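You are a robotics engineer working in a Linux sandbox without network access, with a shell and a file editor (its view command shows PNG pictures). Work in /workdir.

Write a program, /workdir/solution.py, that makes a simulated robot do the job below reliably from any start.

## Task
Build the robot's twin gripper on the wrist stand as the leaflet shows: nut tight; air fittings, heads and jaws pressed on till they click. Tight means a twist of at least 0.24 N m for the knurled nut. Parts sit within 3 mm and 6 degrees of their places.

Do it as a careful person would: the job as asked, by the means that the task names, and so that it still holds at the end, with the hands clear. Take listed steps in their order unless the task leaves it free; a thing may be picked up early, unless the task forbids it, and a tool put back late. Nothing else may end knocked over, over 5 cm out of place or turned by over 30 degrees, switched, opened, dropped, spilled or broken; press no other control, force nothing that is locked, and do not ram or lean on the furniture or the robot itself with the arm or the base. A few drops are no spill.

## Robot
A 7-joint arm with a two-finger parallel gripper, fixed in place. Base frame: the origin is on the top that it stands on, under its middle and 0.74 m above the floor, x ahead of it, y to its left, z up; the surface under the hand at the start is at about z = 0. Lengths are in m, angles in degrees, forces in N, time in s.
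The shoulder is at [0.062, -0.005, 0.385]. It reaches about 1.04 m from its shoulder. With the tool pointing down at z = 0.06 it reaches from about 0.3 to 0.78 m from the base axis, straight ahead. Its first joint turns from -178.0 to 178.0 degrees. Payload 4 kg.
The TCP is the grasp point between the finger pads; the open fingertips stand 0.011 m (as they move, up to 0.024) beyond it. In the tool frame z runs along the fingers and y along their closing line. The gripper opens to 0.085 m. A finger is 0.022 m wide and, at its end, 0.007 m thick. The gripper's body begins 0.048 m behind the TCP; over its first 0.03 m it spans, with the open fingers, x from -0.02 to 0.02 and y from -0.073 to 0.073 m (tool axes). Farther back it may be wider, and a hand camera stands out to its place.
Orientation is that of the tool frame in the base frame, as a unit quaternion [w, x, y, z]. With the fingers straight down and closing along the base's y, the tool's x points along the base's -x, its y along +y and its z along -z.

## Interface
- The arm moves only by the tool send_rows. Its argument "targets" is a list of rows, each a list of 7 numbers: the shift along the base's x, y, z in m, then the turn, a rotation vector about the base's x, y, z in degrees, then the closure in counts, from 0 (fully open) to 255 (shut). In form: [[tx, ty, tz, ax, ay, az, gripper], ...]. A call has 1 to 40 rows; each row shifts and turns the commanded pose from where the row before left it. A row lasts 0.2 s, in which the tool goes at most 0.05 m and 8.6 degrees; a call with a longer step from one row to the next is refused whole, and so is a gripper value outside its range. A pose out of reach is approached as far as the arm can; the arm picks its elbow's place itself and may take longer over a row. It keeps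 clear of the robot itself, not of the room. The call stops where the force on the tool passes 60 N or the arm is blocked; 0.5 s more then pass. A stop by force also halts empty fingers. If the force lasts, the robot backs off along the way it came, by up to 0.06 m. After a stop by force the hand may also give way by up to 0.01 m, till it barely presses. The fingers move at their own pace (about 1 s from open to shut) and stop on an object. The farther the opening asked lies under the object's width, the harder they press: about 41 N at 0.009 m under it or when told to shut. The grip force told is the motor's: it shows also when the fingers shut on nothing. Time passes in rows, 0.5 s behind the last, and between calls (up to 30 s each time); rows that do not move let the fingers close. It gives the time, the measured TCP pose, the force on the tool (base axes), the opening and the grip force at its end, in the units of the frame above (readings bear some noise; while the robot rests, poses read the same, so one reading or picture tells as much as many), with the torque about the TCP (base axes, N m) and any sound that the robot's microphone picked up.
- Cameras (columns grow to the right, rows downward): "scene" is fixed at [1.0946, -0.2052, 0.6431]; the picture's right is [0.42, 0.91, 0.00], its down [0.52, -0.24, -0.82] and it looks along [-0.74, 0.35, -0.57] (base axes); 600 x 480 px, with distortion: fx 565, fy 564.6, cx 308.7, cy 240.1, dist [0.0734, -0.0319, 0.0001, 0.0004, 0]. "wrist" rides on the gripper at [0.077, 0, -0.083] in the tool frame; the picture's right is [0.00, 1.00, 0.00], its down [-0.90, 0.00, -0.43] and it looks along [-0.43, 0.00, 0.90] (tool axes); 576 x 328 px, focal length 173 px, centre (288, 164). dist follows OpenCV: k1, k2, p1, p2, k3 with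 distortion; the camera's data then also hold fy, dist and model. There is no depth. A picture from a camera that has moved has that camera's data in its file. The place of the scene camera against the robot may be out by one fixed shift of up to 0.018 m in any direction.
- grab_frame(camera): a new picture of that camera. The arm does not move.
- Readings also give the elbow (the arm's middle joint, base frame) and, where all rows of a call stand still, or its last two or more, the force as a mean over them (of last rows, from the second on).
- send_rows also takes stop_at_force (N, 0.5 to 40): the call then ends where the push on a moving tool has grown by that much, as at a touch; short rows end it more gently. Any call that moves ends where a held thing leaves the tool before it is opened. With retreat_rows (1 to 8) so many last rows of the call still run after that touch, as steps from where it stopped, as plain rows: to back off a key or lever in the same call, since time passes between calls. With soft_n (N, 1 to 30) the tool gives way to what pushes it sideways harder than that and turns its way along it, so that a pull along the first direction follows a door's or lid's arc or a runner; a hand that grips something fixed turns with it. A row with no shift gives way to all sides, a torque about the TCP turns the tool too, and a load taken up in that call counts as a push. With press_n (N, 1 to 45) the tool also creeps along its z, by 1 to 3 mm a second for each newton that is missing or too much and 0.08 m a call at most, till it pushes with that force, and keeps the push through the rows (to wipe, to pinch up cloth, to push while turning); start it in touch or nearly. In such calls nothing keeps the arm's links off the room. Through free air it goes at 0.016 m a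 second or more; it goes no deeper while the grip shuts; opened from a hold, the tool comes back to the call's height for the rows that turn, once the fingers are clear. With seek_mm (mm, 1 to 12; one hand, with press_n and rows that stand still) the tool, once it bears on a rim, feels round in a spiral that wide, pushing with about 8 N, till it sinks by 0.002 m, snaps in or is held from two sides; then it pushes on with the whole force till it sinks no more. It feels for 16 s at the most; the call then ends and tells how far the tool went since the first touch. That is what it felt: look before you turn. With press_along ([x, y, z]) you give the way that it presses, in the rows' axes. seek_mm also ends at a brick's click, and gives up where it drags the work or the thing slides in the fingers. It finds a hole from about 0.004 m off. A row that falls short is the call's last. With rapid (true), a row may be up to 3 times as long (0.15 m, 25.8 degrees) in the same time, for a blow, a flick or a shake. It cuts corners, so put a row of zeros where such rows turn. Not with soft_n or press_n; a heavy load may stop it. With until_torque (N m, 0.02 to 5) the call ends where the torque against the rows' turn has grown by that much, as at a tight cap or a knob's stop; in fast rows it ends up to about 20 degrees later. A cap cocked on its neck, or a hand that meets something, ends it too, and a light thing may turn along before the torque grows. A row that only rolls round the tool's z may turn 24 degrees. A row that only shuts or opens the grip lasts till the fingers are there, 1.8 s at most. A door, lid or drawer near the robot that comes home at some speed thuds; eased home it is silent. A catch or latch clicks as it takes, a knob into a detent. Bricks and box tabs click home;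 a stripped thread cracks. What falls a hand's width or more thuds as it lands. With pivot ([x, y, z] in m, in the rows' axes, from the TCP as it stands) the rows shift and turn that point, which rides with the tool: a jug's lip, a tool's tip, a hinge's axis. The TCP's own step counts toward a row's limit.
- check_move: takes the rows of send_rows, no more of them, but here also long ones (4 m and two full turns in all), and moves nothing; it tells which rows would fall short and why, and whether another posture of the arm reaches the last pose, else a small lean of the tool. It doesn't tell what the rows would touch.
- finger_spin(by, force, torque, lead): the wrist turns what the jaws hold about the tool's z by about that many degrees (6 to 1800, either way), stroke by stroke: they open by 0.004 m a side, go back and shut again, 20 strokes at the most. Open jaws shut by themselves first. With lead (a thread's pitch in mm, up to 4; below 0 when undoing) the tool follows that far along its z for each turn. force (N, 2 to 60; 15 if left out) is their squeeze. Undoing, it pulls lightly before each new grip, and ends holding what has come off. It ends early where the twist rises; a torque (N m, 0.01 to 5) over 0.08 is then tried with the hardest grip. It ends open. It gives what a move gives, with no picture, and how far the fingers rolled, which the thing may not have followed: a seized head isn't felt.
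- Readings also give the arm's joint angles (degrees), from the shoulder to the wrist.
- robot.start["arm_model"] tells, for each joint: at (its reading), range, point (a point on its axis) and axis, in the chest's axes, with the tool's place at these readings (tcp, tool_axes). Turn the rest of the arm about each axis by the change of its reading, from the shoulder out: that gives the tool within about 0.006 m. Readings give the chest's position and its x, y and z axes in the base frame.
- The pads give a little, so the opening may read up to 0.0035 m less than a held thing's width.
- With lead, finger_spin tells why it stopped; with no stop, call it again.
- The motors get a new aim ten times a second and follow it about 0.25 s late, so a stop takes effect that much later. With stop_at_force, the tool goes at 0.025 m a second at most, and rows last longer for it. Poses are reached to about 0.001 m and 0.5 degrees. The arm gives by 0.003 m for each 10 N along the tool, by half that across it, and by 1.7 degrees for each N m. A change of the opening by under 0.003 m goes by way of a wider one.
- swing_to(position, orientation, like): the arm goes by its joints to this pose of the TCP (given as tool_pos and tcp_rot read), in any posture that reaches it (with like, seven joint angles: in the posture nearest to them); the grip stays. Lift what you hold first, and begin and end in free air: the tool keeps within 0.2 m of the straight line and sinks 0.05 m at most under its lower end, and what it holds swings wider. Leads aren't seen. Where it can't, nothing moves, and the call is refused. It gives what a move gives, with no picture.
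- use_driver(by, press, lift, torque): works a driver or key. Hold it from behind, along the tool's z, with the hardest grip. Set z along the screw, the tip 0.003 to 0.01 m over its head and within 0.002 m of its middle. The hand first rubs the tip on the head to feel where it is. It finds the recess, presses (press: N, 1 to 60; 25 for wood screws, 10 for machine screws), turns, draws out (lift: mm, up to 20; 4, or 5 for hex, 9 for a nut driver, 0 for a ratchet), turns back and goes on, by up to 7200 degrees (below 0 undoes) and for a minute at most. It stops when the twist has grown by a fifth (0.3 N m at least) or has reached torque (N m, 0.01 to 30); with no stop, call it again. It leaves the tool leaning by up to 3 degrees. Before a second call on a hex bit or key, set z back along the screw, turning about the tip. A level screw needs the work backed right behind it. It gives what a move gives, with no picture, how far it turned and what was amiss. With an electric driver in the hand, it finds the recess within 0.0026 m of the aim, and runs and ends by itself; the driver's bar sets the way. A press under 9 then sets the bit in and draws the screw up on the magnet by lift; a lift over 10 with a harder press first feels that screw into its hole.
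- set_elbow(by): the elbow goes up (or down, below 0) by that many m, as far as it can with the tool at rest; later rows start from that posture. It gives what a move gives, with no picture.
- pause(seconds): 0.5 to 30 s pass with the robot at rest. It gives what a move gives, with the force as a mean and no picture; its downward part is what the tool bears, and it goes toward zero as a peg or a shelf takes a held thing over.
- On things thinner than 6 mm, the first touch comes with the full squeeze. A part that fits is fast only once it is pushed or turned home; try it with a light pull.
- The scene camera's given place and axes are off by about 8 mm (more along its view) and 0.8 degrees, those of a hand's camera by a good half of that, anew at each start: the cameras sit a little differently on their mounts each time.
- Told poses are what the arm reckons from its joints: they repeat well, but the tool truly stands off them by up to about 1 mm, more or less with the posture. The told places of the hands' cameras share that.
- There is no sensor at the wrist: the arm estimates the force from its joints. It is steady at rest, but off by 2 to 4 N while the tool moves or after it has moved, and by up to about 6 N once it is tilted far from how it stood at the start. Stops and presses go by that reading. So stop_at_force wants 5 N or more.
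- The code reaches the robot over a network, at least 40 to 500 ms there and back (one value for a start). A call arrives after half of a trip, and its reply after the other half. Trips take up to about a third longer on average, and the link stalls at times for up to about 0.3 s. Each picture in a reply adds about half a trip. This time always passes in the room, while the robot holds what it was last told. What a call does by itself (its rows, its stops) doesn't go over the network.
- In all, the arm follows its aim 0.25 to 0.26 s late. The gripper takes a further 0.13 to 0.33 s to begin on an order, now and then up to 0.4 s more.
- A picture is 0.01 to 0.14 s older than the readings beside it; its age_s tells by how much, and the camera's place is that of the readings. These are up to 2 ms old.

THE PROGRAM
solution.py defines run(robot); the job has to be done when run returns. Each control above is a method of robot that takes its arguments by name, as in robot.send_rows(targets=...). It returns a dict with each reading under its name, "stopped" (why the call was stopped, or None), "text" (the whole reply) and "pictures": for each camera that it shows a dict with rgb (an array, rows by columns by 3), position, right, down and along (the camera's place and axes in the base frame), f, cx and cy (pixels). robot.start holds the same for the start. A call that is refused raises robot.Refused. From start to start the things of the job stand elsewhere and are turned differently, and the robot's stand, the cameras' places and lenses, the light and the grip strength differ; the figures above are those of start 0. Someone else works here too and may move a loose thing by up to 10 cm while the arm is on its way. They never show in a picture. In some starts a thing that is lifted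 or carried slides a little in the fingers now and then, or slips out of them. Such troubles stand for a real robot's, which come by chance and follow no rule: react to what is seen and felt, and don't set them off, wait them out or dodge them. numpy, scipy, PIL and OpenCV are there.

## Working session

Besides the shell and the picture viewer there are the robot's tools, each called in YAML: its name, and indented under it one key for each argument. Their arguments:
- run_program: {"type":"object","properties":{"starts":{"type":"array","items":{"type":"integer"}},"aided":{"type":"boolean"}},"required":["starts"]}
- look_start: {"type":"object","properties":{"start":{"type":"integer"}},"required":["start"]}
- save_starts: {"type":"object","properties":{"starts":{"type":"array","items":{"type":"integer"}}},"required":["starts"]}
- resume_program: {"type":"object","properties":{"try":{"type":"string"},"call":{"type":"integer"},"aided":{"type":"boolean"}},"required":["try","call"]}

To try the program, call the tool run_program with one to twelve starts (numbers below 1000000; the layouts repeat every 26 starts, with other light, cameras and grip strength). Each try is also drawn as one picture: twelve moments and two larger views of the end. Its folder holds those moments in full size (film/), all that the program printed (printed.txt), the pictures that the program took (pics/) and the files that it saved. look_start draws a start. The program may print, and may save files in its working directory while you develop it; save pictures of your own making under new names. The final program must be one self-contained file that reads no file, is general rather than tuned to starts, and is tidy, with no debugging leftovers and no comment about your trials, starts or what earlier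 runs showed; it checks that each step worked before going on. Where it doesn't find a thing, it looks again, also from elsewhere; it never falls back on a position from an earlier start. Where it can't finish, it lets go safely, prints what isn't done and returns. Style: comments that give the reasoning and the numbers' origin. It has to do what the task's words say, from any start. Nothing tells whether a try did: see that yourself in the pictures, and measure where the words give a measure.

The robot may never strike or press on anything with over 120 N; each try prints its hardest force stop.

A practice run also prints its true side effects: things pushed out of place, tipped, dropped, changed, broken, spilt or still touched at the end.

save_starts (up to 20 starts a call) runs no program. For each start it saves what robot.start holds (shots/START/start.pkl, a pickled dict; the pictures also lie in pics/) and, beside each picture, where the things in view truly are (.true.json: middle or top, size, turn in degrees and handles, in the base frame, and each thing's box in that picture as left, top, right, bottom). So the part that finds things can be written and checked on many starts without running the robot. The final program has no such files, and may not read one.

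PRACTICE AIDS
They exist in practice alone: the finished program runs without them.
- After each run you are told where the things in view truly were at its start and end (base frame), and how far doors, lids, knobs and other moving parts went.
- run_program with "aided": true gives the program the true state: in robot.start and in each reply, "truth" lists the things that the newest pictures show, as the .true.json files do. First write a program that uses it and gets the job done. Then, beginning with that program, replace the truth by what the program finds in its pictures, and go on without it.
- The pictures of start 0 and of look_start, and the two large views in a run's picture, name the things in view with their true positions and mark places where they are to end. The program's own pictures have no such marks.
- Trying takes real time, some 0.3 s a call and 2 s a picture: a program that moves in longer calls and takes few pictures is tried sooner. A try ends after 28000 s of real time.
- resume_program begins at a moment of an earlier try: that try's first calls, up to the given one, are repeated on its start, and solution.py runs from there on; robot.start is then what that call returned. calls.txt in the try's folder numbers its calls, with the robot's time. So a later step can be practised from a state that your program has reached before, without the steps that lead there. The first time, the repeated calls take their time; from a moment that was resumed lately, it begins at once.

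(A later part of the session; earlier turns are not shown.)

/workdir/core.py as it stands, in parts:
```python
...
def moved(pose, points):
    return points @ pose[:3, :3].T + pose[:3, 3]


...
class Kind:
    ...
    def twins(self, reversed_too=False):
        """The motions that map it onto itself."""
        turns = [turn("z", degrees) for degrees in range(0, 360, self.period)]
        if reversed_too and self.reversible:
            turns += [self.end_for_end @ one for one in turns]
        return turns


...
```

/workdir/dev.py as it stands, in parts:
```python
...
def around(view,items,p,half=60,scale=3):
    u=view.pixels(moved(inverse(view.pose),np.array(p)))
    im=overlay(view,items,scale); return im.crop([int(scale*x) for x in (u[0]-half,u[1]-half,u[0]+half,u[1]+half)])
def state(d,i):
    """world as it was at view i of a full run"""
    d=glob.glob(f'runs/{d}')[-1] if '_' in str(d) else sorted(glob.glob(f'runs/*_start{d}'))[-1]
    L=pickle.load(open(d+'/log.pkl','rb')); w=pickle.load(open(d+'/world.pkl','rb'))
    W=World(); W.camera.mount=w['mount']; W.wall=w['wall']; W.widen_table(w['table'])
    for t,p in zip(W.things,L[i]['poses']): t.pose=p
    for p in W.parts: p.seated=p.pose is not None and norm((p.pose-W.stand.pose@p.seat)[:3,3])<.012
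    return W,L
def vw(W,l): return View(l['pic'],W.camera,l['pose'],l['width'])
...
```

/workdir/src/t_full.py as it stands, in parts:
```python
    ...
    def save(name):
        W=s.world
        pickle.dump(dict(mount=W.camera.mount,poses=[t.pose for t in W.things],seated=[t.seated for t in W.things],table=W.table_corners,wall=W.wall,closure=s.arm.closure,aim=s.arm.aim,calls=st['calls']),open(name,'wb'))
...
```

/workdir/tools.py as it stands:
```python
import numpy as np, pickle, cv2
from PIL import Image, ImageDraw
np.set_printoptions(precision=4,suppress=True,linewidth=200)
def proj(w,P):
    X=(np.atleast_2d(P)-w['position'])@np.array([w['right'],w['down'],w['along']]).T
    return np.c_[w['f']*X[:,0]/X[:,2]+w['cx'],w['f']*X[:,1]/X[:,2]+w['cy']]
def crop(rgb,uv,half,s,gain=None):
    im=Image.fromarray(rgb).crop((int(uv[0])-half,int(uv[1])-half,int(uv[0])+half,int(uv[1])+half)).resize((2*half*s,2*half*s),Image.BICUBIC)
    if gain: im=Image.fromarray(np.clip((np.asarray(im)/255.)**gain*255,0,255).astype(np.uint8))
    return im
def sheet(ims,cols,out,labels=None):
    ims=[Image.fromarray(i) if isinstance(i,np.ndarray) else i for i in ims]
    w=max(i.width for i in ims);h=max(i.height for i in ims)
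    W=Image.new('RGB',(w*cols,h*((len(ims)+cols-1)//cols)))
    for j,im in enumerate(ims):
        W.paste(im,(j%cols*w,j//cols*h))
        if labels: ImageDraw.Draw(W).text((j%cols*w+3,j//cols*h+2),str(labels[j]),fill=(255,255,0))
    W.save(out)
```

```bash
cd /workdir && sed -n '/STEP white vee/,$p' runs/020_start149/log.txt | cut -c1-200 | head -36; echo; grep -A9 -m1 "STEP orange" runs/020_start149/log.txt | cut -c1-200
```

```text
[1747 3792s] STEP white vee jaw cpu 714
[1752 3800s] confirm v399 white vee jaw [642.4 225.    0.1] moved None err None cost 1.0 lean 0 spin -33 seat True w28 off0 pitch 0
[1764 3823s] recovered v402 white vee jaw 0 (array([643.5, 224.8,   0.1]), 'up', [0.0, 0.0, 1.0], 'flat', np.True_, 'err', (array([0.5, 0.8, 0. ]), 0.3)) cpu 724
[1770 3838s] confirm v403 white vee jaw [643.5 224.8   0.1] moved None err None cost 0.9 lean 0 spin -32 seat True w28 off0 pitch 0
[1782 3860s] recovered v406 white vee jaw 0 (array([643.7, 224.6,   0.1]), 'up', [0.0, 0.0, 1.0], 'flat', np.True_, 'err', (array([0.7, 0.6, 0. ]), 0.4)) cpu 734
[1788 3876s] confirm v407 white vee jaw [643.7 224.6   0.1] moved [0.6 0.2 0. ] err (array([1.3, 0.8, 0. ]), -0.1) cost 0.9 lean 0 spin -32 seat True w28 off0 pitch 0
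[1791 3883s] closed 28.1 None F [-0.8 -0.4 -0.6]
[1795 3891s] held v408 [5.  1.9 0.5] 0.78 slid [5.  1.9 0.5] 0.33 0.78 err before (array([-0.2,  1.3,  3.5]), -0.2)
[1795 3891s] seat v408 [-0.3 -0.5 -0.3 -0. ] 0.79 held err (array([-0.3, -0.6, -1.5]), -0.2)
[1797 3893s] held v409 [4.8 1.8 0.3] 0.79 slid [4.8 1.8 0.3] 0.41 0.79 err before (array([-0.8, -0.8, -2.2]), 0.4)
[1797 3893s] seat v409 [-0.7 -0.2 -1.2 -0.1] 0.77 held err (array([-0.8, -0.6, -1.9]), 0.4)
[1799 3897s] push [ 0.4 -0.8  2.8] aim [0. 0. 3.] F [-2.5 -2.2  0.3]  28.1
[1800 3900s]   * send_rows {} None snap
[1800 3900s] push [ 0.4 -1.   0.5] aim [ 0.  0. -4.] F [-5.1 -3.8  9. ] snap 28.1
[1803 3903s] height v410 [-0.1 -0.6  0.6] 0.8 err (array([-0.1,  0.5, -0. ]), 0.1)
[1803 3903s] STEP white vee jaw cpu 735
[1808 3912s] confirm v411 white vee jaw [739.5 140.7   0.1] moved [ 1.  -1.2  0. ] err (array([ 0.5, -0.5,  0. ]), -1.0) cost 1.0 lean 0 spin -42 seat True w28 off0 pitch 0
[1811 3919s] closed 28.1 None F [-1.1 -0.4 -1.4]
[1814 3927s]   * send_rows {} None snap
[1815 3927s] held v412 [ 0.1 -0.1 -0.1] 0.38  [-1.2 -3.3 -8. ] 0.38 0.44 err before (array([-0.2,  0.3, 23.9]), 0.0)
[1815 3927s] seat v412 [-0.3 -1.5 -0.1 -0. ] 0.73 held err (array([-0.2,  0.4, 23.8]), 0.0)
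[1816 3930s]   * send_rows {} None pop
[1817 3932s]   * send_rows {'stop_at_force': 10} stopped in row 7: the force on the tool changed by as much as was asked; the commanded pose now lies on the row's line, as far along as the tool got No
[1817 3932s] push [ 0.8  3.9 23.2] aim [ 0.   0.  14.9] F [-1.5 -0.4 -0.3] snappop 28.1
[1819 3937s]   * send_rows {'stop_at_force': 15} stopped in row 11: the force on the tool changed by as much as was asked; the commanded pose now lies on the row's line, as far along as the tool got N
[1819 3937s] push [ 1.2  8.6 26.6] aim [ 0.   0.  25.1] F [-1.6 -0.1 -1.3] snappop 28.1
[1821 3944s]   * send_rows {'stop_at_force': 20} stopped in row 14: the force on the tool changed by as much as was asked; the commanded pose now lies on the row's line, as far along as the tool got N
[1821 3944s] push [ 1.9 15.1 20.2] aim [ 0.   0.  20.2] F [-1.5  1.3 -6.3] snappop 28.4
[1823 3957s] push [  2.5  43.9 -28.9] aim [ 0.   0.  22.2] F [-1.6  1.8  2.2] snappop 28.1
[1824 3961s] push [-0.6 -2.7 -8.8] aim [ 0.  0. -4.] F [-1.6  0.7 -5.7] snappop 28.1
[1827 3963s] height v413 [-0.  -0.3  1.5] 0.46 err (array([   3.8, -126.5,   68. ]), 9.1)
[1827 3963s] PRINT Trying again: the white vee jaw didn't stay in its seat.
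[1851 4026s] recovered v421 white vee jaw 0 None cpu 764
[1882 4113s] recovered v428 white vee jaw 1 None cpu 799
[1912 4209s] recovered v435 white vee jaw 2 None cpu 840
[1931 4278s] recovered v442 white vee jaw 3 None cpu 879

[259 707s] STEP orange gripper head cpu 81
[264 716s] confirm v49 orange gripper head [920.5 185.5   0.1] moved None err None cost 21.5 lean 45 spin 131 seat False w64.3 off0 pitch 0
[279 744s] recovered v52 orange gripper head 0 (array([922.3, 184.4,   0.1]), 'up', [0.0, 0.0, 1.0], 'flat', np.True_, 'err', (array([ 0.3,  0.4, -0.5]), 0.8)) cpu 86
[286 758s] confirm v53 orange gripper head [922.3 184.4   0.1] moved [-0.  -0.8  0. ] err (array([ 0.3, -0.4, -0.5]), 0.7) cost 21.6 lean 45 spin -48 seat False w64.3 off0 pitch 0
[289 766s] closed 64.0 None F [-5.4  0.2  4.6]
[296 780s] held v54 [0.2 0.3 0.2] 0.63  [0.6 0.6 0.9] 0.63 0.66 err before (array([-0.4, -0.3,  0.3]), 0.3)
[298 785s] push [-0.3  0.  -0.2] aim [ 0.   0.  -1.5] F [-5.2  1.1  4.8]  64.0
[313 809s] confirm v55 orange gripper head [440.   20.    0.1] moved [0.1 0.9 0. ] err (array([ 0.1,  0.9, -0.5]), -0.1) cost 2.4 lean 5 spin 26 seat True w42 off0 pitch 0
[316 816s] closed 42.1 None F [-0.2  0.1 -0.6]
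[321 825s] held v56 [ 0.8  0.7 -0.3] 0.65  [ 1.2  1.1 -0.4] 0.65 0.66 err before (array([ 0.2,  0.2, -0. ]), -0.2)
```

```bash
cd /workdir && for r in runs/020_*; do echo $r picks $(grep -c "closed" $r/log.txt) drops $(grep -c "slipped" $r/log.txt) slid $(grep -c " slid " $r/log.txt) pushstops $(grep -c "stop_at_force" $r/log.txt); done; grep -h -B1 "didn.t stay in" runs/020_start15[34]/log.txt | grep height | cut -c1-200; sed -n '/STEP air fitting/,/STEP blue/p' runs/020_start154/log.txt | cut -c1-220; grep -h -B3 -A2 "slipped" runs/020_start151/log.txt | cut -c1-190
```

```text
runs/020_start148 picks 10 drops 1 slid 0 pushstops 0
runs/020_start149 picks 16 drops 1 slid 8 pushstops 4
runs/020_start150 picks 6 drops 0 slid 2 pushstops 0
runs/020_start151 picks 15 drops 4 slid 9 pushstops 1
runs/020_start152 picks 16 drops 0 slid 4 pushstops 1
runs/020_start153 picks 13 drops 2 slid 6 pushstops 6
runs/020_start154 picks 16 drops 0 slid 8 pushstops 5
runs/020_start155 picks 14 drops 0 slid 7 pushstops 1
[634 1162s] height v114 [ 0.1 -0.   8.1] 0.87 err (array([0.1, 0.2, 0. ]), 0)
[46 113s] height v10 [ 0.3  0.2 -0.7] 0.49 err (array([0.1, 0.1, 0. ]), 0)
[182 601s] STEP air fitting cpu 75
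[186 608s] confirm v37 air fitting [625.1  33.3   0. ] moved [ 0.2 -0.5  0. ] err (array([ 0.3, -0.2, -0.4]), 0) cost 0.8 lean 0 spin -74 seat True w16.5 off0 pitch 0
[189 616s] closed 17.3 None F [-1.8 -0.1  0.1]
[192 622s] held v38 [ 1.6  1.7 -0.3] 0.72 slid [ 1.6  1.7 -0.3] 0.62 0.72 err before (array([-0. ,  0.2,  0.6]), 0)
[192 622s] seat v38 [0.2 0.4 0.  0.1] 0.7 held err (array([-1.5,  1.1, -1. ]), 0)
[194 628s] push [-0.6  0.4  3.3] aim [0. 0. 3.] F [-1.9  1.3 -0.2]  17.3
[195 630s]   * send_rows {} None snap
[195 630s] push [-1.   0.9 -1.7] aim [ 0.  0. -4.] F [-3.3  1.6  5.1] snap 17.3
[198 633s] height v39 [-0.1  0.6 -0.8] 0.71 err (array([ 0.1,  0.1, -0.5]), 0)
[198 633s] STEP air fitting cpu 75
[203 643s] confirm v40 air fitting [878.5 240.9   0. ] moved [1.4 0.1 0. ] err (array([ 0.9,  1. , -0.4]), 0) cost 3.6 lean 30 spin 1 seat True w16.5 off0 pitch 0
[206 650s] closed 15.2 None F [0.8 0.  2.5]
[209 656s] held v41 [ 4.4 -2.7 -8.5] 0.85 slid [ 4.4 -2.7 -8.5] 0.24 0.85 err before (array([-2.4, -0.3, -0.1]), 0)
[209 656s] seat v41 [-0.5  0.3 -0.4  0.4] 0.8 held err (array([-1.6, -0.2, -4.2]), 0)
[211 659s] held v42 [ 6.9 -3.2 -9.4] 0.9 slid [ 6.9 -3.2 -9.4] 0.28 0.9 err before (array([-0.4,  0.5, -4.1]), 0)
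[211 659s] seat v42 [-0.1  0.1 -0.2  0.1] 0.8 held err (array([-0.7,  0.4, -7. ]), 0)
[213 661s] held v43 [ 3.8 -3.3 -8.5] 0.9 slid [ 3.8 -3.3 -8.5] 0.26 0.9 err before (array([-0.7,  0.1, -7.1]), 0)
[213 661s] seat v43 [-0.1 -0.3 -0.1  0.1] 0.8 held err (array([-0.5,  0.2, -4.1]), 0)
[215 666s] push [0.6 0.7 5.5] aim [0. 0. 3.] F [2.2 0.2 4.3]  15.2
[217 671s] push [0.7 0.6 5.1] aim [ 0.  0. -8.] F [-5.2 -2.5 26. ]  15.2
[223 679s] height v44 [ 0.6  1.7 -0.3] 0.54 err (array([14.1,  4.2,  0.5]), 0)
[227 689s] push [ 0.1  0.  -0.3] aim [ 0.  0. -4.] F [0.4 0.9 8.1]  0.0
[232 699s] push [-0.2 -0.1 -4.1] aim [ 0.  0. -4.] F [1.4 1.4 0.6]  0.0
[233 701s] STEP blue gripper head cpu 77
[159 468s] confirm v31 air fitting [ 725.6 -102.7    0. ] moved [-0.7 -1.   0. ] err (array([ 0.9,  0.3, -0.4]), 0) cost 1.1 lean 10 spin -66 seat True w16.5 off0 pitch 0
[162 474s] closed 14.9 None F [0.  0.2 3.3]
[163 478s]   * send_rows {} stopped in row 17: the held thing left the tool; the commanded pose is now the measured one None
[163 478s] PRINT Trying again: the air fitting slipped out of the fingers.
[180 502s] recovered v35 air fitting 0 (array([436.2,  35.7,   8.2]), 'up', [-1.0, 0.0, 0.0], 'flat', np.True_, 'err', (array([1.4, 0.9, 0.2]), 0)) cpu 69
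[188 517s] confirm v36 air fitting [436.2  35.7   8.2] moved [ 0.9 -0.1  0. ] err (array([2.4, 0.8, 0.2]), 0) cost 10.5 lean 40 spin -17 seat False w16.5 off0 pitch 0
--
[270 639s] confirm v50 blue gripper head [ 232.4 -100.5    0.1] moved [-0.6 -0.6  0. ] err (array([ 0.8, -1.1, -0.5]), -0.1) cost 4.6 lean 30 spin -47 seat True w42 off0 pitch 0
[273 645s] closed 42.1 None F [ 0.2 -0.1  4.3]
[275 651s]   * send_rows {} stopped in row 10: the held thing left the tool; the commanded pose is now the measured one None
[275 651s] PRINT Trying again: the blue gripper head slipped out of the fingers.
[300 689s] recovered v54 blue gripper head 0 (array([261.5, -77.8,   0.1]), 'up', [0.0, 0.0, 1.0], 'flat', np.True_, 'err', (array([ 1.5, -0.8, -0.5]), 0.1)) cpu 90
[305 708s] confirm v55 blue gripper head [261.5 -77.8   0.1] moved [0.1 1.4 0. ] err (array([ 1.6,  0.6, -0.5]), -0.3) cost 17.4 lean 25 spin 43 seat False w64.3 off0 pitch 0
[308 714s] closed 64.0 None F [-0.9  1.4  1.9]
[309 717s]   * send_rows {} stopped in row 10: the held thing left the tool; the commanded pose is now the measured one None
[309 717s] PRINT Trying again: the blue gripper head slipped out of the fingers.
[337 754s] recovered v59 blue gripper head 0 (array([263.3, -80.9,   0.1]), 'up', [0.0, 0.0, 1.0], 'flat', np.True_, 'err', (array([ 1.3,  0.1, -0.5]), 0.1)) cpu 105
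[340 765s] confirm v60 blue gripper head [263.3 -80.9   0.1] moved [-0.2 -0.1  0. ] err (array([ 1.1, -0. , -0.5]), -0.1) cost 8.4 lean 20 spin -16 seat True w42 off0 pitch 0
--
[400 862s] confirm v69 black vee jaw [298.  -47.9   0.1] moved [-0.1 -0.1  0. ] err (array([ 0.9, -0. ,  0. ]), 0.8) cost 5.1 lean 30 spin -66 seat True w28 off0 pitch 0
[403 868s] closed 28.1 None F [2.5 0.9 2. ]
[405 874s]   * send_rows {} stopped in row 12: the held thing left the tool; the commanded pose is now the measured one thud
[405 874s] PRINT Trying again: the black vee jaw slipped out of the fingers.
[423 910s] recovered v74 black vee jaw 0 (array([130.6, -87.4,   9. ]), 'up', [0.0, 1.0, 0.0], 'flat', np.True_, 'err', (array([ 0.9, -0.5,  0. ]), -1.2)) cpu 128
[423 910s] FAIL Traceback (most recent call last):
```

```bash
cd /workdir
export OMP_NUM_THREADS=1; python - <<'EOF'
from dev import *
ims=[]
for d,idx in (('020_start153',(28,130,125,127)),('020_start154',(38,41)),('020_start149',(64,56,408,412)),):
    W,L=state(d,0)
    for i in idx:
        l=L[i]; k=W.things[l['held']].kind; v=vw(W,l); T=l['pose']@l['in_hand']
        ims.append(around(v,[(k.shape,T)],moved(T,k.shape.middle),44,4))
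o=Image.new('RGB',(352*5,704)); [o.paste(im,(352*(i%5),352*(i//5))) for i,im in enumerate(ims)]; o.save('v/a.png')
EOF
```

```text
(no output)
```

View /workdir/v/a.png

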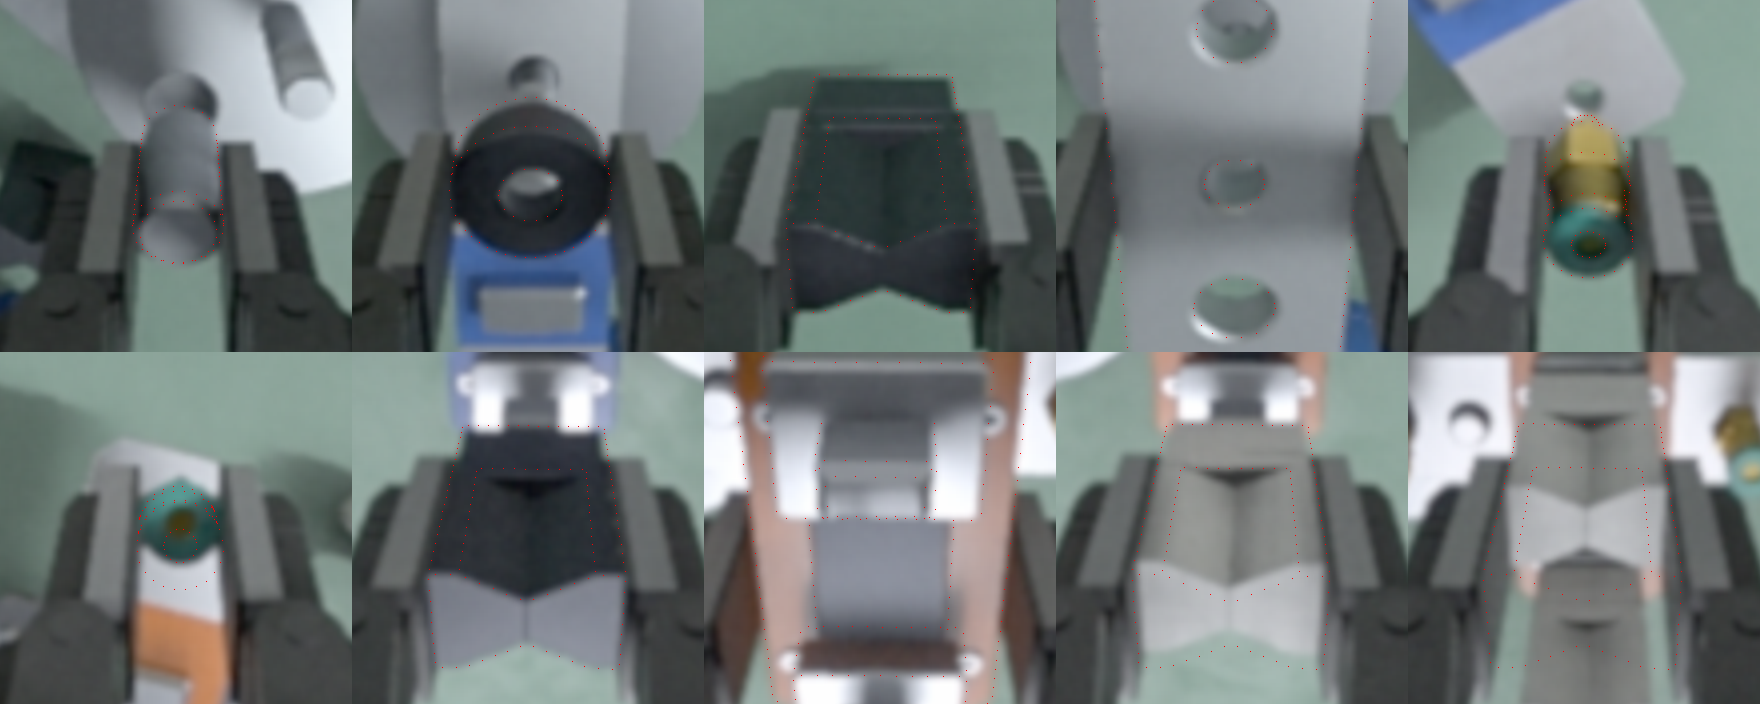

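```bash
cd /workdir; ls; wc -l src/*.py
```

```text
build.sh
cfg.json
col.py
core.py
dev.py
ed.py
fitlib.py
kin.py
m1.py
m2.py
m3.py
m4.py
pics
runs
shots
solution.py
src
start0
t1.py
t2.py
t3.py
t4.py
t5.py
t6.py
t7.py
t8.py
tools.py
v
    94 src/10_geometry.py
    75 src/15_colours.py
   236 src/20_shapes.py
   248 src/30_vision.py
   142 src/35_things.py
   157 src/40_arm.py
   382 src/50_world.py
   146 src/60_room.py
   223 src/65_holds.py
   227 src/70_scout.py
   326 src/80_fitter.py
    11 src/90_run.py
    70 src/t_full.py
    20 src/t_post.py
    32 src/t_snap.py
    19 src/t_survey.py
  2408 total
```

```bash
cd /workdir; cat src/00*.py src/10_geometry.py src/15_colours.py src/20_shapes.py
```

```text
"""Builds the twin gripper on the wrist stand, in the order of the leaflet.

Everything on the table is known by its shape alone. The hand camera finds each
thing by its colours, then fits its edges. The same shapes serve to plan grasps
and paths that touch nothing else. Every step is checked by what the robot
feels, hears and sees; a part that has been moved or has slipped out is looked
for again, stood up if need be, and fitted anew.

Lengths are in m and angles in degrees, except that shapes are written in mm.
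Poses are 4 x 4 matrices.
"""
import contextlib
import copy
import itertools
from dataclasses import dataclass, field
from functools import cached_property, lru_cache, partial

import cv2
import numpy as np
from scipy.spatial import ConvexHull
from scipy.spatial.distance import cdist
from scipy.spatial.transform import Rotation

MM = 0.001
UP = np.array([0.0, 0.0, 1.0])
norm = np.linalg.norm


class Trouble(Exception):
    """Something went wrong that another try may mend; the message says what."""


class Stuck(Exception):
    """There is no way to go on; the message says why."""


# ---------------------------------------------------------------- geometry

def shift(x=0.0, y=0.0, z=0.0):
    pose = np.eye(4)
    pose[:3, 3] = x, y, z
    return pose


def turn(axis, degrees):
    i, j = {"x": (1, 2), "y": (2, 0), "z": (0, 1)}[axis]
    cos, sin = np.cos(np.radians(degrees)), np.sin(np.radians(degrees))
    pose = np.eye(4)
    pose[i, i], pose[i, j], pose[j, i], pose[j, j] = cos, -sin, sin, cos
    return pose


def twist(offset, rotation_vector):
    pose = shift(*offset)
    pose[:3, :3] = cv2.Rodrigues(np.radians(np.array(rotation_vector, float)))[0]
    return pose


def inverse(pose):
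    back = np.eye(4)
    back[:3, :3] = pose[:3, :3].T
    back[:3, 3] = -pose[:3, 3] @ pose[:3, :3]
    return back


def moved(pose, points):
    return points @ pose[:3, :3].T + pose[:3, 3]


def step_between(a, b):
    """The shift and the rotation vector, both in base axes, from pose a to pose b."""
    rotation = Rotation.from_matrix(b[:3, :3] @ a[:3, :3].T)
    return b[:3, 3] - a[:3, 3], rotation.as_rotvec(degrees=True)


def nudged(pose, offset, rotation_vector=(0, 0, 0)):
    """The pose shifted, and turned about its own origin, in base axes."""
    result = twist(pose[:3, 3] + offset, rotation_vector)
    result[:3, :3] = result[:3, :3] @ pose[:3, :3]
    return result


def bearing(vector):
    return np.degrees(np.arctan2(vector[1], vector[0]))


def wrapped(degrees):
    return (degrees + 180) % 360 - 180


def angle_of(cosine):
    return np.degrees(np.arccos(np.clip(cosine, -1, 1)))


# ----------------------------------------------------------------- colours

# A colour is log(red/green), log(blue/green) and log(brightness), each less the table's,
# which cancels the light and the camera's cast. Each entry is (mean, spread), measured on
# pictures of the things: first for faces that look up, then for those that look sideways
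# and pick up the table's green. The dowels' sides mirror it outright.
STEEL_TOP = (0.2, 0.17, 0.25), (0.035, 0.03, 0.4)
MATERIALS = {
    "steel": (STEEL_TOP, ((0.1, 0.1, -0.35), (0.09, 0.08, 0.35))),
    "mirror": (STEEL_TOP, ((0.0, 0.03, -0.38), (0.05, 0.035, 0.2))),
    "black": (((0.19, 0.2, -0.7), (0.05, 0.05, 0.35)), ((-0.01, 0.06, -1.4), (0.09, 0.08, 0.42))),
    "white": (((0.22, 0.11, 0.6), (0.03, 0.025, 0.25)), ((0.19, 0.07, 0.05), (0.04, 0.03, 0.35))),
    "paper": (((0.25, 0.08, 0.45), (0.03, 0.025, 0.3)), ((0.23, 0.07, 0.1), (0.05, 0.04, 0.45))),
    "brass": (((0.42, -0.72, -0.1), (0.08, 0.28, 0.45)), ((0.22, -0.7, -0.7), (0.11, 0.32, 0.3))),
    "teal": (((-0.36, 0.02, -0.05), (0.2, 0.05, 0.2)), ((-0.15, -0.12, -0.4), (0.2, 0.2, 0.28))),
    "blue": (((-0.1, 0.62, -0.3), (0.17, 0.2, 0.35)), ((-0.29, 0.65, -0.8), (0.15, 0.2, 0.32))),
    "orange": (((0.75, -0.35, -0.2), (0.18, 0.3, 0.35)), ((0.75, -0.55, -0.7), (0.2, 0.3, 0.35))),
    "hole": (((0.15, 0.05, -1.0), (0.2, 0.4, 0.7)),) * 2,
}
BRASS_GLINT = (0.26, -0.1, 0.75), (0.06, 0.15, 0.15)        # where it mirrors a lamp
# The table itself, by share of its area: lit, in shadow, and under a lamp's glare.
TABLE_COLOURS = ((0.72, (0, 0, 0), (0.022, 0.018, 0.12)),
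                 (0.22, (-0.01, 0, -0.45), (0.03, 0.025, 0.33)),
                 (0.06, (0.04, 0.03, 0.15), (0.03, 0.025, 0.15)))
ODD_COLOUR = 0.02       # the density of anything else: a share of 0.3 over the whole range
# Colours are looked up in bins, which are finest near the table's own tint.
TINTS = 0.1 * np.sinh(np.linspace(-3.3, 3.3, 49))
SHADES = np.linspace(-2.4, 1.2, 25)


def colour_densities():
    """How likely each bin (columns) is for each surface (rows), on a part and behind one.

    The rows go by material, sideways and then upward; the last one is the table's.
    """
    bins = np.stack(np.meshgrid(TINTS, TINTS, SHADES, indexing="ij"), -1).reshape(-1, 3)

    def density(mean, spread, shadow=0):
        return (np.exp(-(((bins - mean + (0, 0, shadow)) / spread) ** 2).sum(1) / 2)
                / np.prod(spread) / (2 * np.pi) ** 1.5)

    def rows(shadow):
        return np.array([upward * density(*top, shadow) + (1 - upward) * density(*side, shadow)
                         + 0.05 * (name == "brass" and upward > 0.5) * density(*BRASS_GLINT)
                         for name, (top, side) in MATERIALS.items() for upward in (0.25, 0.85)])

    table = sum(share * density(*colour) for share, *colour in TABLE_COLOURS)
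    lit = rows(0)
    return np.float32(lit), np.float32(np.vstack([0.7 * lit + 0.3 * rows(0.9), table]))


ON_PART, BEHIND_PART = colour_densities()
TABLE_ROW = len(ON_PART)


def colour_bins(image):
    """Each pixel's colour bin (0: unknown), the table's brightness, and a mask of bare table."""
    logs = np.log(image + 6)        # the 6 calms the grain of dark pixels
    red, blue, shade = logs[..., 0] - logs[..., 1], logs[..., 2] - logs[..., 1], logs.mean(2)
    # Under every cast the table is greener than this, and nothing else of any size is.
    green = (red < -0.1) & (blue < 0.03) & (red + blue < -0.25) & (image[..., 1] > 20)
    if green.mean() < 0.005:
        return np.zeros(green.shape, np.uint16), float(image.mean()), green
    red, blue = red - np.median(red[green]), blue - np.median(blue[green])
    bare = green & (np.hypot(red, blue) < 0.06)
    # The arm casts wide soft shadows, so brightness is judged against the table nearby.
    sums = np.dstack([bare * shade, bare]).astype(np.float32)[::4, ::4]
    sums = cv2.GaussianBlur(sums, (0, 0), 8) + np.float32([np.median(shade[green]), 1]) / 50
    shade = shade - cv2.resize(sums[..., 0] / sums[..., 1], shade.shape[::-1])
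    index = [np.searchsorted((marks[1:] + marks[:-1]) / 2, values)
             for marks, values in ((TINTS, red), (TINTS, blue), (SHADES, shade))]
    bins = np.ravel_multi_index(index, (len(TINTS), len(TINTS), len(SHADES)))
    return bins.astype(np.uint16), float(np.median(image[..., 1][green])), bare


# ------------------------------------------------------------------ shapes

class Solid:
    """A union of convex pieces, each given by its corners in mm."""

    def __init__(self, pieces):
        self.hulls = [ConvexHull(np.array(piece) * MM) for piece in pieces]
        faces = [np.unique(hull.equations.round(7), axis=0) for hull in self.hulls]
        self.planes = np.vstack(faces).astype(np.float32)
        self.first = np.cumsum([0] + [len(f) for f in faces[:-1]])
        self.corners = np.vstack([hull.points for hull in self.hulls])
        self.middle = (self.corners.min(0) + self.corners.max(0)) / 2
        self.radius = norm(self.corners - self.middle, axis=1).max()

    def heights(self, points):
        """How far each point (columns) lies above each face (rows)."""
        return self.planes[:, :3] @ points.T.astype(np.float32) + self.planes[:, 3:]

    def gaps(self, points):
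        """Distance of each point from each piece: below 0 inside, too small near corners."""
        return np.maximum.reduceat(self.heights(points), self.first)

    def hides(self, points, eye):
        """Whether the line from each point to the eye runs through a piece."""
        # The pieces are shrunk a little, so that a face doesn't hide its own points.
        start = self.heights(points) + 0.3 * MM
        fall = start - (self.heights(eye[None]) + 0.3 * MM)
        crossing = start / np.where(np.abs(fall) < 1e-9, 1e-9, fall)
        enter = np.maximum.reduceat(np.where(fall > -1e-9, crossing, 0), self.first)
        leave = np.minimum.reduceat(np.where(fall <= -1e-9, crossing, 1), self.first)
        return (np.maximum(enter, 0) < np.minimum(leave, 1)).any(0)


class Shape(Solid):
    """A solid of (material, corners) pieces, with points every `step` mm on faces and edges."""

    def __init__(self, pieces, step):
        super().__init__([corners for _, corners in pieces])
        self.step = step * MM
        self.made_of = [list(MATERIALS).index(material) for material, _ in pieces]
        faces, edges = [], []
        for index, hull in enumerate(self.hulls):
            points, normals = self._face_points(hull)
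            bare = self.gaps(points + 0.05 * MM * normals).min(0) > 0
            material = np.full(len(points), self.made_of[index])
            faces.append([a[bare] for a in (points, normals, material)])
            samples = self._edge_points(hull)
            gaps = self.gaps(samples[0])
            gaps[index] = 1
            # Where two pieces of one material meet, the seam doesn't show.
            alike = np.equal(self.made_of, self.made_of[index])
            bare = (gaps > np.where(alike, 0.02 * MM, -0.02 * MM)[:, None]).all(0)
            edges.append([a[bare] for a in samples])
        self.skin, self.normals, self.materials = map(np.concatenate, zip(*faces))
        self.edges, self.runs, self.flanks = map(np.concatenate, zip(*edges))
        self.sharp = (self.flanks[:, 0] * self.flanks[:, 1]).sum(1) < np.cos(np.radians(25))
        self.cloud = np.vstack([self.skin, self.edges[self.sharp]])

    def _face_points(self, hull):
        a, b, c = hull.points[hull.simplices].transpose(1, 0, 2)
        areas = np.cumsum(norm(np.cross(b - a, c - a), axis=1) / 2)
        count = np.arange(0.5, areas[-1] / self.step ** 2)
        which = np.searchsorted(areas, count * self.step ** 2)
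        # Multiples of these two numbers (the R2 sequence) cover a square evenly.
        uv = count[:, None] * [0.7548777, 0.5698403] % 1
        uv = np.where(uv.sum(1, keepdims=True) > 1, 1 - uv, uv)
        points = a[which] + uv[:, :1] * (b - a)[which] + uv[:, 1:] * (c - a)[which]
        return points, hull.equations[which, :3]

    def _edge_points(self, hull):
        """Points on the edges, the piece of edge each stands for, and both faces' normals."""
        samples = []
        for face, corner in itertools.product(range(len(hull.simplices)), range(3)):
            other = hull.neighbors[face, corner]
            flanks = hull.equations[[face, other], :3]
            if other > face and flanks[0] @ flanks[1] < 0.9999:
                a, b = hull.points[np.delete(hull.simplices[face], corner)]
                count = max(1, round(norm(b - a) / self.step))
                samples += [(a + (b - a) * (i + 0.5) / count, (b - a) / count, flanks)
                            for i in range(count)]
        return [np.array(column) for column in zip(*samples)]

    def outline(self, eye):
        """Indices of the edge points that show from the eye: creases and silhouettes."""
        facing = ((eye - self.edges)[:, None] * self.flanks).sum(2) > 0
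        shown = np.flatnonzero((facing[:, 0] != facing[:, 1]) | (self.sharp & facing[:, 0]))
        return shown[~self.hides(self.edges[shown], eye)]


def prism(outline, bottom, top):
    return [(x, y, z) for x, y in outline for z in (bottom, top)]


def block(length, width, bottom, top, x=0, y=0, cut=0):
    """An upright box whose four upright edges are cut off by `cut`."""
    a, b = length / 2, width / 2
    quarter = {(a - cut, b), (a, b - cut)}
    return prism([(x + i * u, y + j * v) for u, v in quarter
                  for i in (-1, 1) for j in (-1, 1)], bottom, top)


def lathe(*profile, x=0, y=0, sides=24):
    """A turned piece from its (radius, height) profile."""
    angles = np.arange(sides) * 2 * np.pi / sides
    return [(x + r * np.cos(a), y + r * np.sin(a), z) for r, z in profile for a in angles]


def bore(radius, height, x=0, y=0):
    """The mouth of a hole: a disc that barely stands out of the face it lies in."""
    return "hole", lathe((radius, height - 0.1), (radius, height + 0.1), x=x, y=y, sides=16)


def tenon(length, width, bottom, top, chamfer, x=0, y=0):
    return "steel", (block(length, width, bottom, top - chamfer, x, y)
                     + block(length - 2 * chamfer, width - 2 * chamfer, bottom, top, x, y))


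# All sizes below were measured by fitting these shapes to close pictures of
# the things. Each origin is the middle of the underside.

def stand_shape():
    """The big dowel hole, and so the blue side, lies toward -x."""
    return Shape([("steel", block(130, 110, 0, 10, cut=12)),
                  ("steel", lathe((33, 10), (33, 42))),
                  ("steel", lathe((46.6, 42), (46.6, 60), sides=48)),
                  ("steel", lathe((5, 60), (5, 95), (4, 96))),
                  ("paper", block(60, 12, 9.9, 10.1, y=-46)),
                  bore(9.1, 60, x=-31), bore(7, 60, x=31)]
                 + [piece for x in (-50, 50) for y in (-40, 40) for piece in (
                     ("steel", lathe((4.8, 10), (4.8, 13), x=x, y=y, sides=16)),
                     bore(2.4, 13, x, y))], 4)


def leaflet_shape():
    """A card that leans back over its foot; it is read from -y."""
    return Shape([("paper", [(x, y, z) for x in (-210, 210)
                             for y, z in ((-96, 2), (-92, 0), (50, 265), (54, 263))]),
                  ("paper", block(420, 186, 0, 3, y=3))], 8)


def holder_shape():
    return Shape([("paper", block(194, 50, 0, 16, cut=5))], 5)


def dowel_shape(radius):
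    return Shape([("mirror", lathe((radius - 1.25, 0), (radius, 1.25),
                                   (radius, 30.75), (radius - 1.25, 32)))], 1.5)


def bar_shape():
    pieces = [("steel", block(254, 44, 0, 12, cut=6))]
    for colour, x in (("blue", -69.6), ("orange", 69.6)):
        pieces += [(colour, block(42.4, 44.2, -0.1, 12.1, x)),
                   tenon(16, 28, 12, 21, 2, np.sign(x) * 69)]
    holes = ((4.15, -113), (8.2, -31), (5.45, 0), (6.2, 31), (4.15, 113))
    return Shape(pieces + [bore(radius, 12, x) for radius, x in holes], 3)


def washer_shape():
    return Shape([("black", lathe((15, 0), (15, 10))), bore(6, 0), bore(6, 10)], 2)


def nut_shape():
    return Shape([("brass", lathe((10, 0), (10, 9))), ("brass", lathe((17.5, 9), (17.5, 22))),
                  bore(5.4, 0), bore(5.4, 22)], 2)


def fitting_shape():
    """Stem, hexagon (taken as round, as its turn doesn't matter), barrel and cap."""
    return Shape([("brass", lathe((3, 0), (3, 11))), ("brass", lathe((8.2, 11), (8.2, 21.6))),
                  ("brass", lathe((7, 21.6), (7, 33))), ("teal", lathe((7.6, 33), (7.6, 37))),
                  bore(2.9, 37)], 1.5)


def head_shape(colour):
    pieces = [(colour, block(42, 84, 0, 31, cut=3) + block(42, 82, 0, 32, cut=3)),
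              ("black", block(22.8, 76, 32, 34)), ("hole", block(17, 29, -0.1, 0.1))]
    for y in (-28, 28):
        pieces += [("steel", block(28, 24, 34, 44.2, y=y)), tenon(14, 8.3, 44.2, 55, 1.3, y=y)]
    return Shape(pieces, 2.5)


def jaw_shape(colour):
    """A foot and, above it, two wedges that leave a vee on either side."""
    wedge = [(0, 4), (9.7, 9), (14, 9), (14, -9), (9.7, -9), (0, -4)]
    return Shape([(colour, block(28, 18, 0, 16)), ("hole", block(15, 9, -0.1, 0.1))]
                 + [(colour, prism([(side * x, y) for x, y in wedge], 16, 44))
                    for side in (-1, 1)], 2)


def mount_shape():
    """What carries the arm, in the base frame: pedestal, plate, the arm's foot and a post."""
    return Shape([("black", lathe((110, 0), (110, 70))),
                  ("black", block(220, 347, 68, 102, 10, 42.5)),
                  ("white", lathe((52, 100), (52, 400), x=60)),
                  ("black", lathe((46, 100), (46, 112), x=-60, y=160)),
                  ("blue", lathe((30, 100), (30, 900), x=-60, y=160))], 8)


def fingertip(opening):
    """How far the fingertips stand beyond the TCP: each swings on a link 57.1 mm long."""
    return 0.011 + np.sqrt(0.0571 ** 2 - (opening / 2 - 0.0049) ** 2) - 0.0435


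@lru_cache(maxsize=None)
def _hand(opening, whole):
    half, tip = opening / 2, fingertip(opening * MM) / MM
    swing = np.arctan2(44, 37) - np.arctan2(tip + 32.5, half - 4.9)
    knuckle = 30.6 + 32 * np.cos(-0.19 - swing), -83.5 + 32 * np.sin(-0.19 - swing)
    # Outlines of one finger in the tool's y and z, each with its half width in x.
    finger = [(11, [(half, tip), (half + 7, tip), (half + 11, tip - 10), (half + 13, tip - 37.5),
                    (half, tip - 37.5)]),
              (13.5, [(half + 1, tip - 37), (half + 14, tip - 37), (half + 31, tip - 47),
                      (half + 31, tip - 57), (half + 1, tip - 50)]),
              (19.5, [(half + 2, tip - 39), (half + 13, tip - 39), (half + 31, tip - 52),
                      (knuckle[0] + 8, knuckle[1] + 4), (knuckle[0] + 8, knuckle[1] - 8),
                      (20, -92), (7, -77)])]
    pieces = [[(x, side * y, z) for y, z in outline for x in (-depth, depth)]
              for side in (-1, 1) for depth, outline in finger]
    pieces.append(block(76, 76, -90, -60, cut=16))             # palm
    if whole:
        pieces += [lathe((46, -330), (46, -85), sides=8),      # gripper body and wrist
                   block(74, 36, -128, -82, x=67),             # hand camera
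                   block(50, 100, -175, -132, x=58),           # the arm's own camera
                   block(30, 40, -132, -83, x=-44)]            # plug
    return Shape([("black", piece) for piece in pieces], 12) if whole else Solid(pieces)


def hand(opening, whole=True):
    """The hand in the tool frame, from the given sizes and from pictures of it.

    Unless whole, only as much of it as the hand camera sees.
    """
    return _hand(int(round(opening / MM)), whole)

cat: 'src/00*.py': No such file or directory
```

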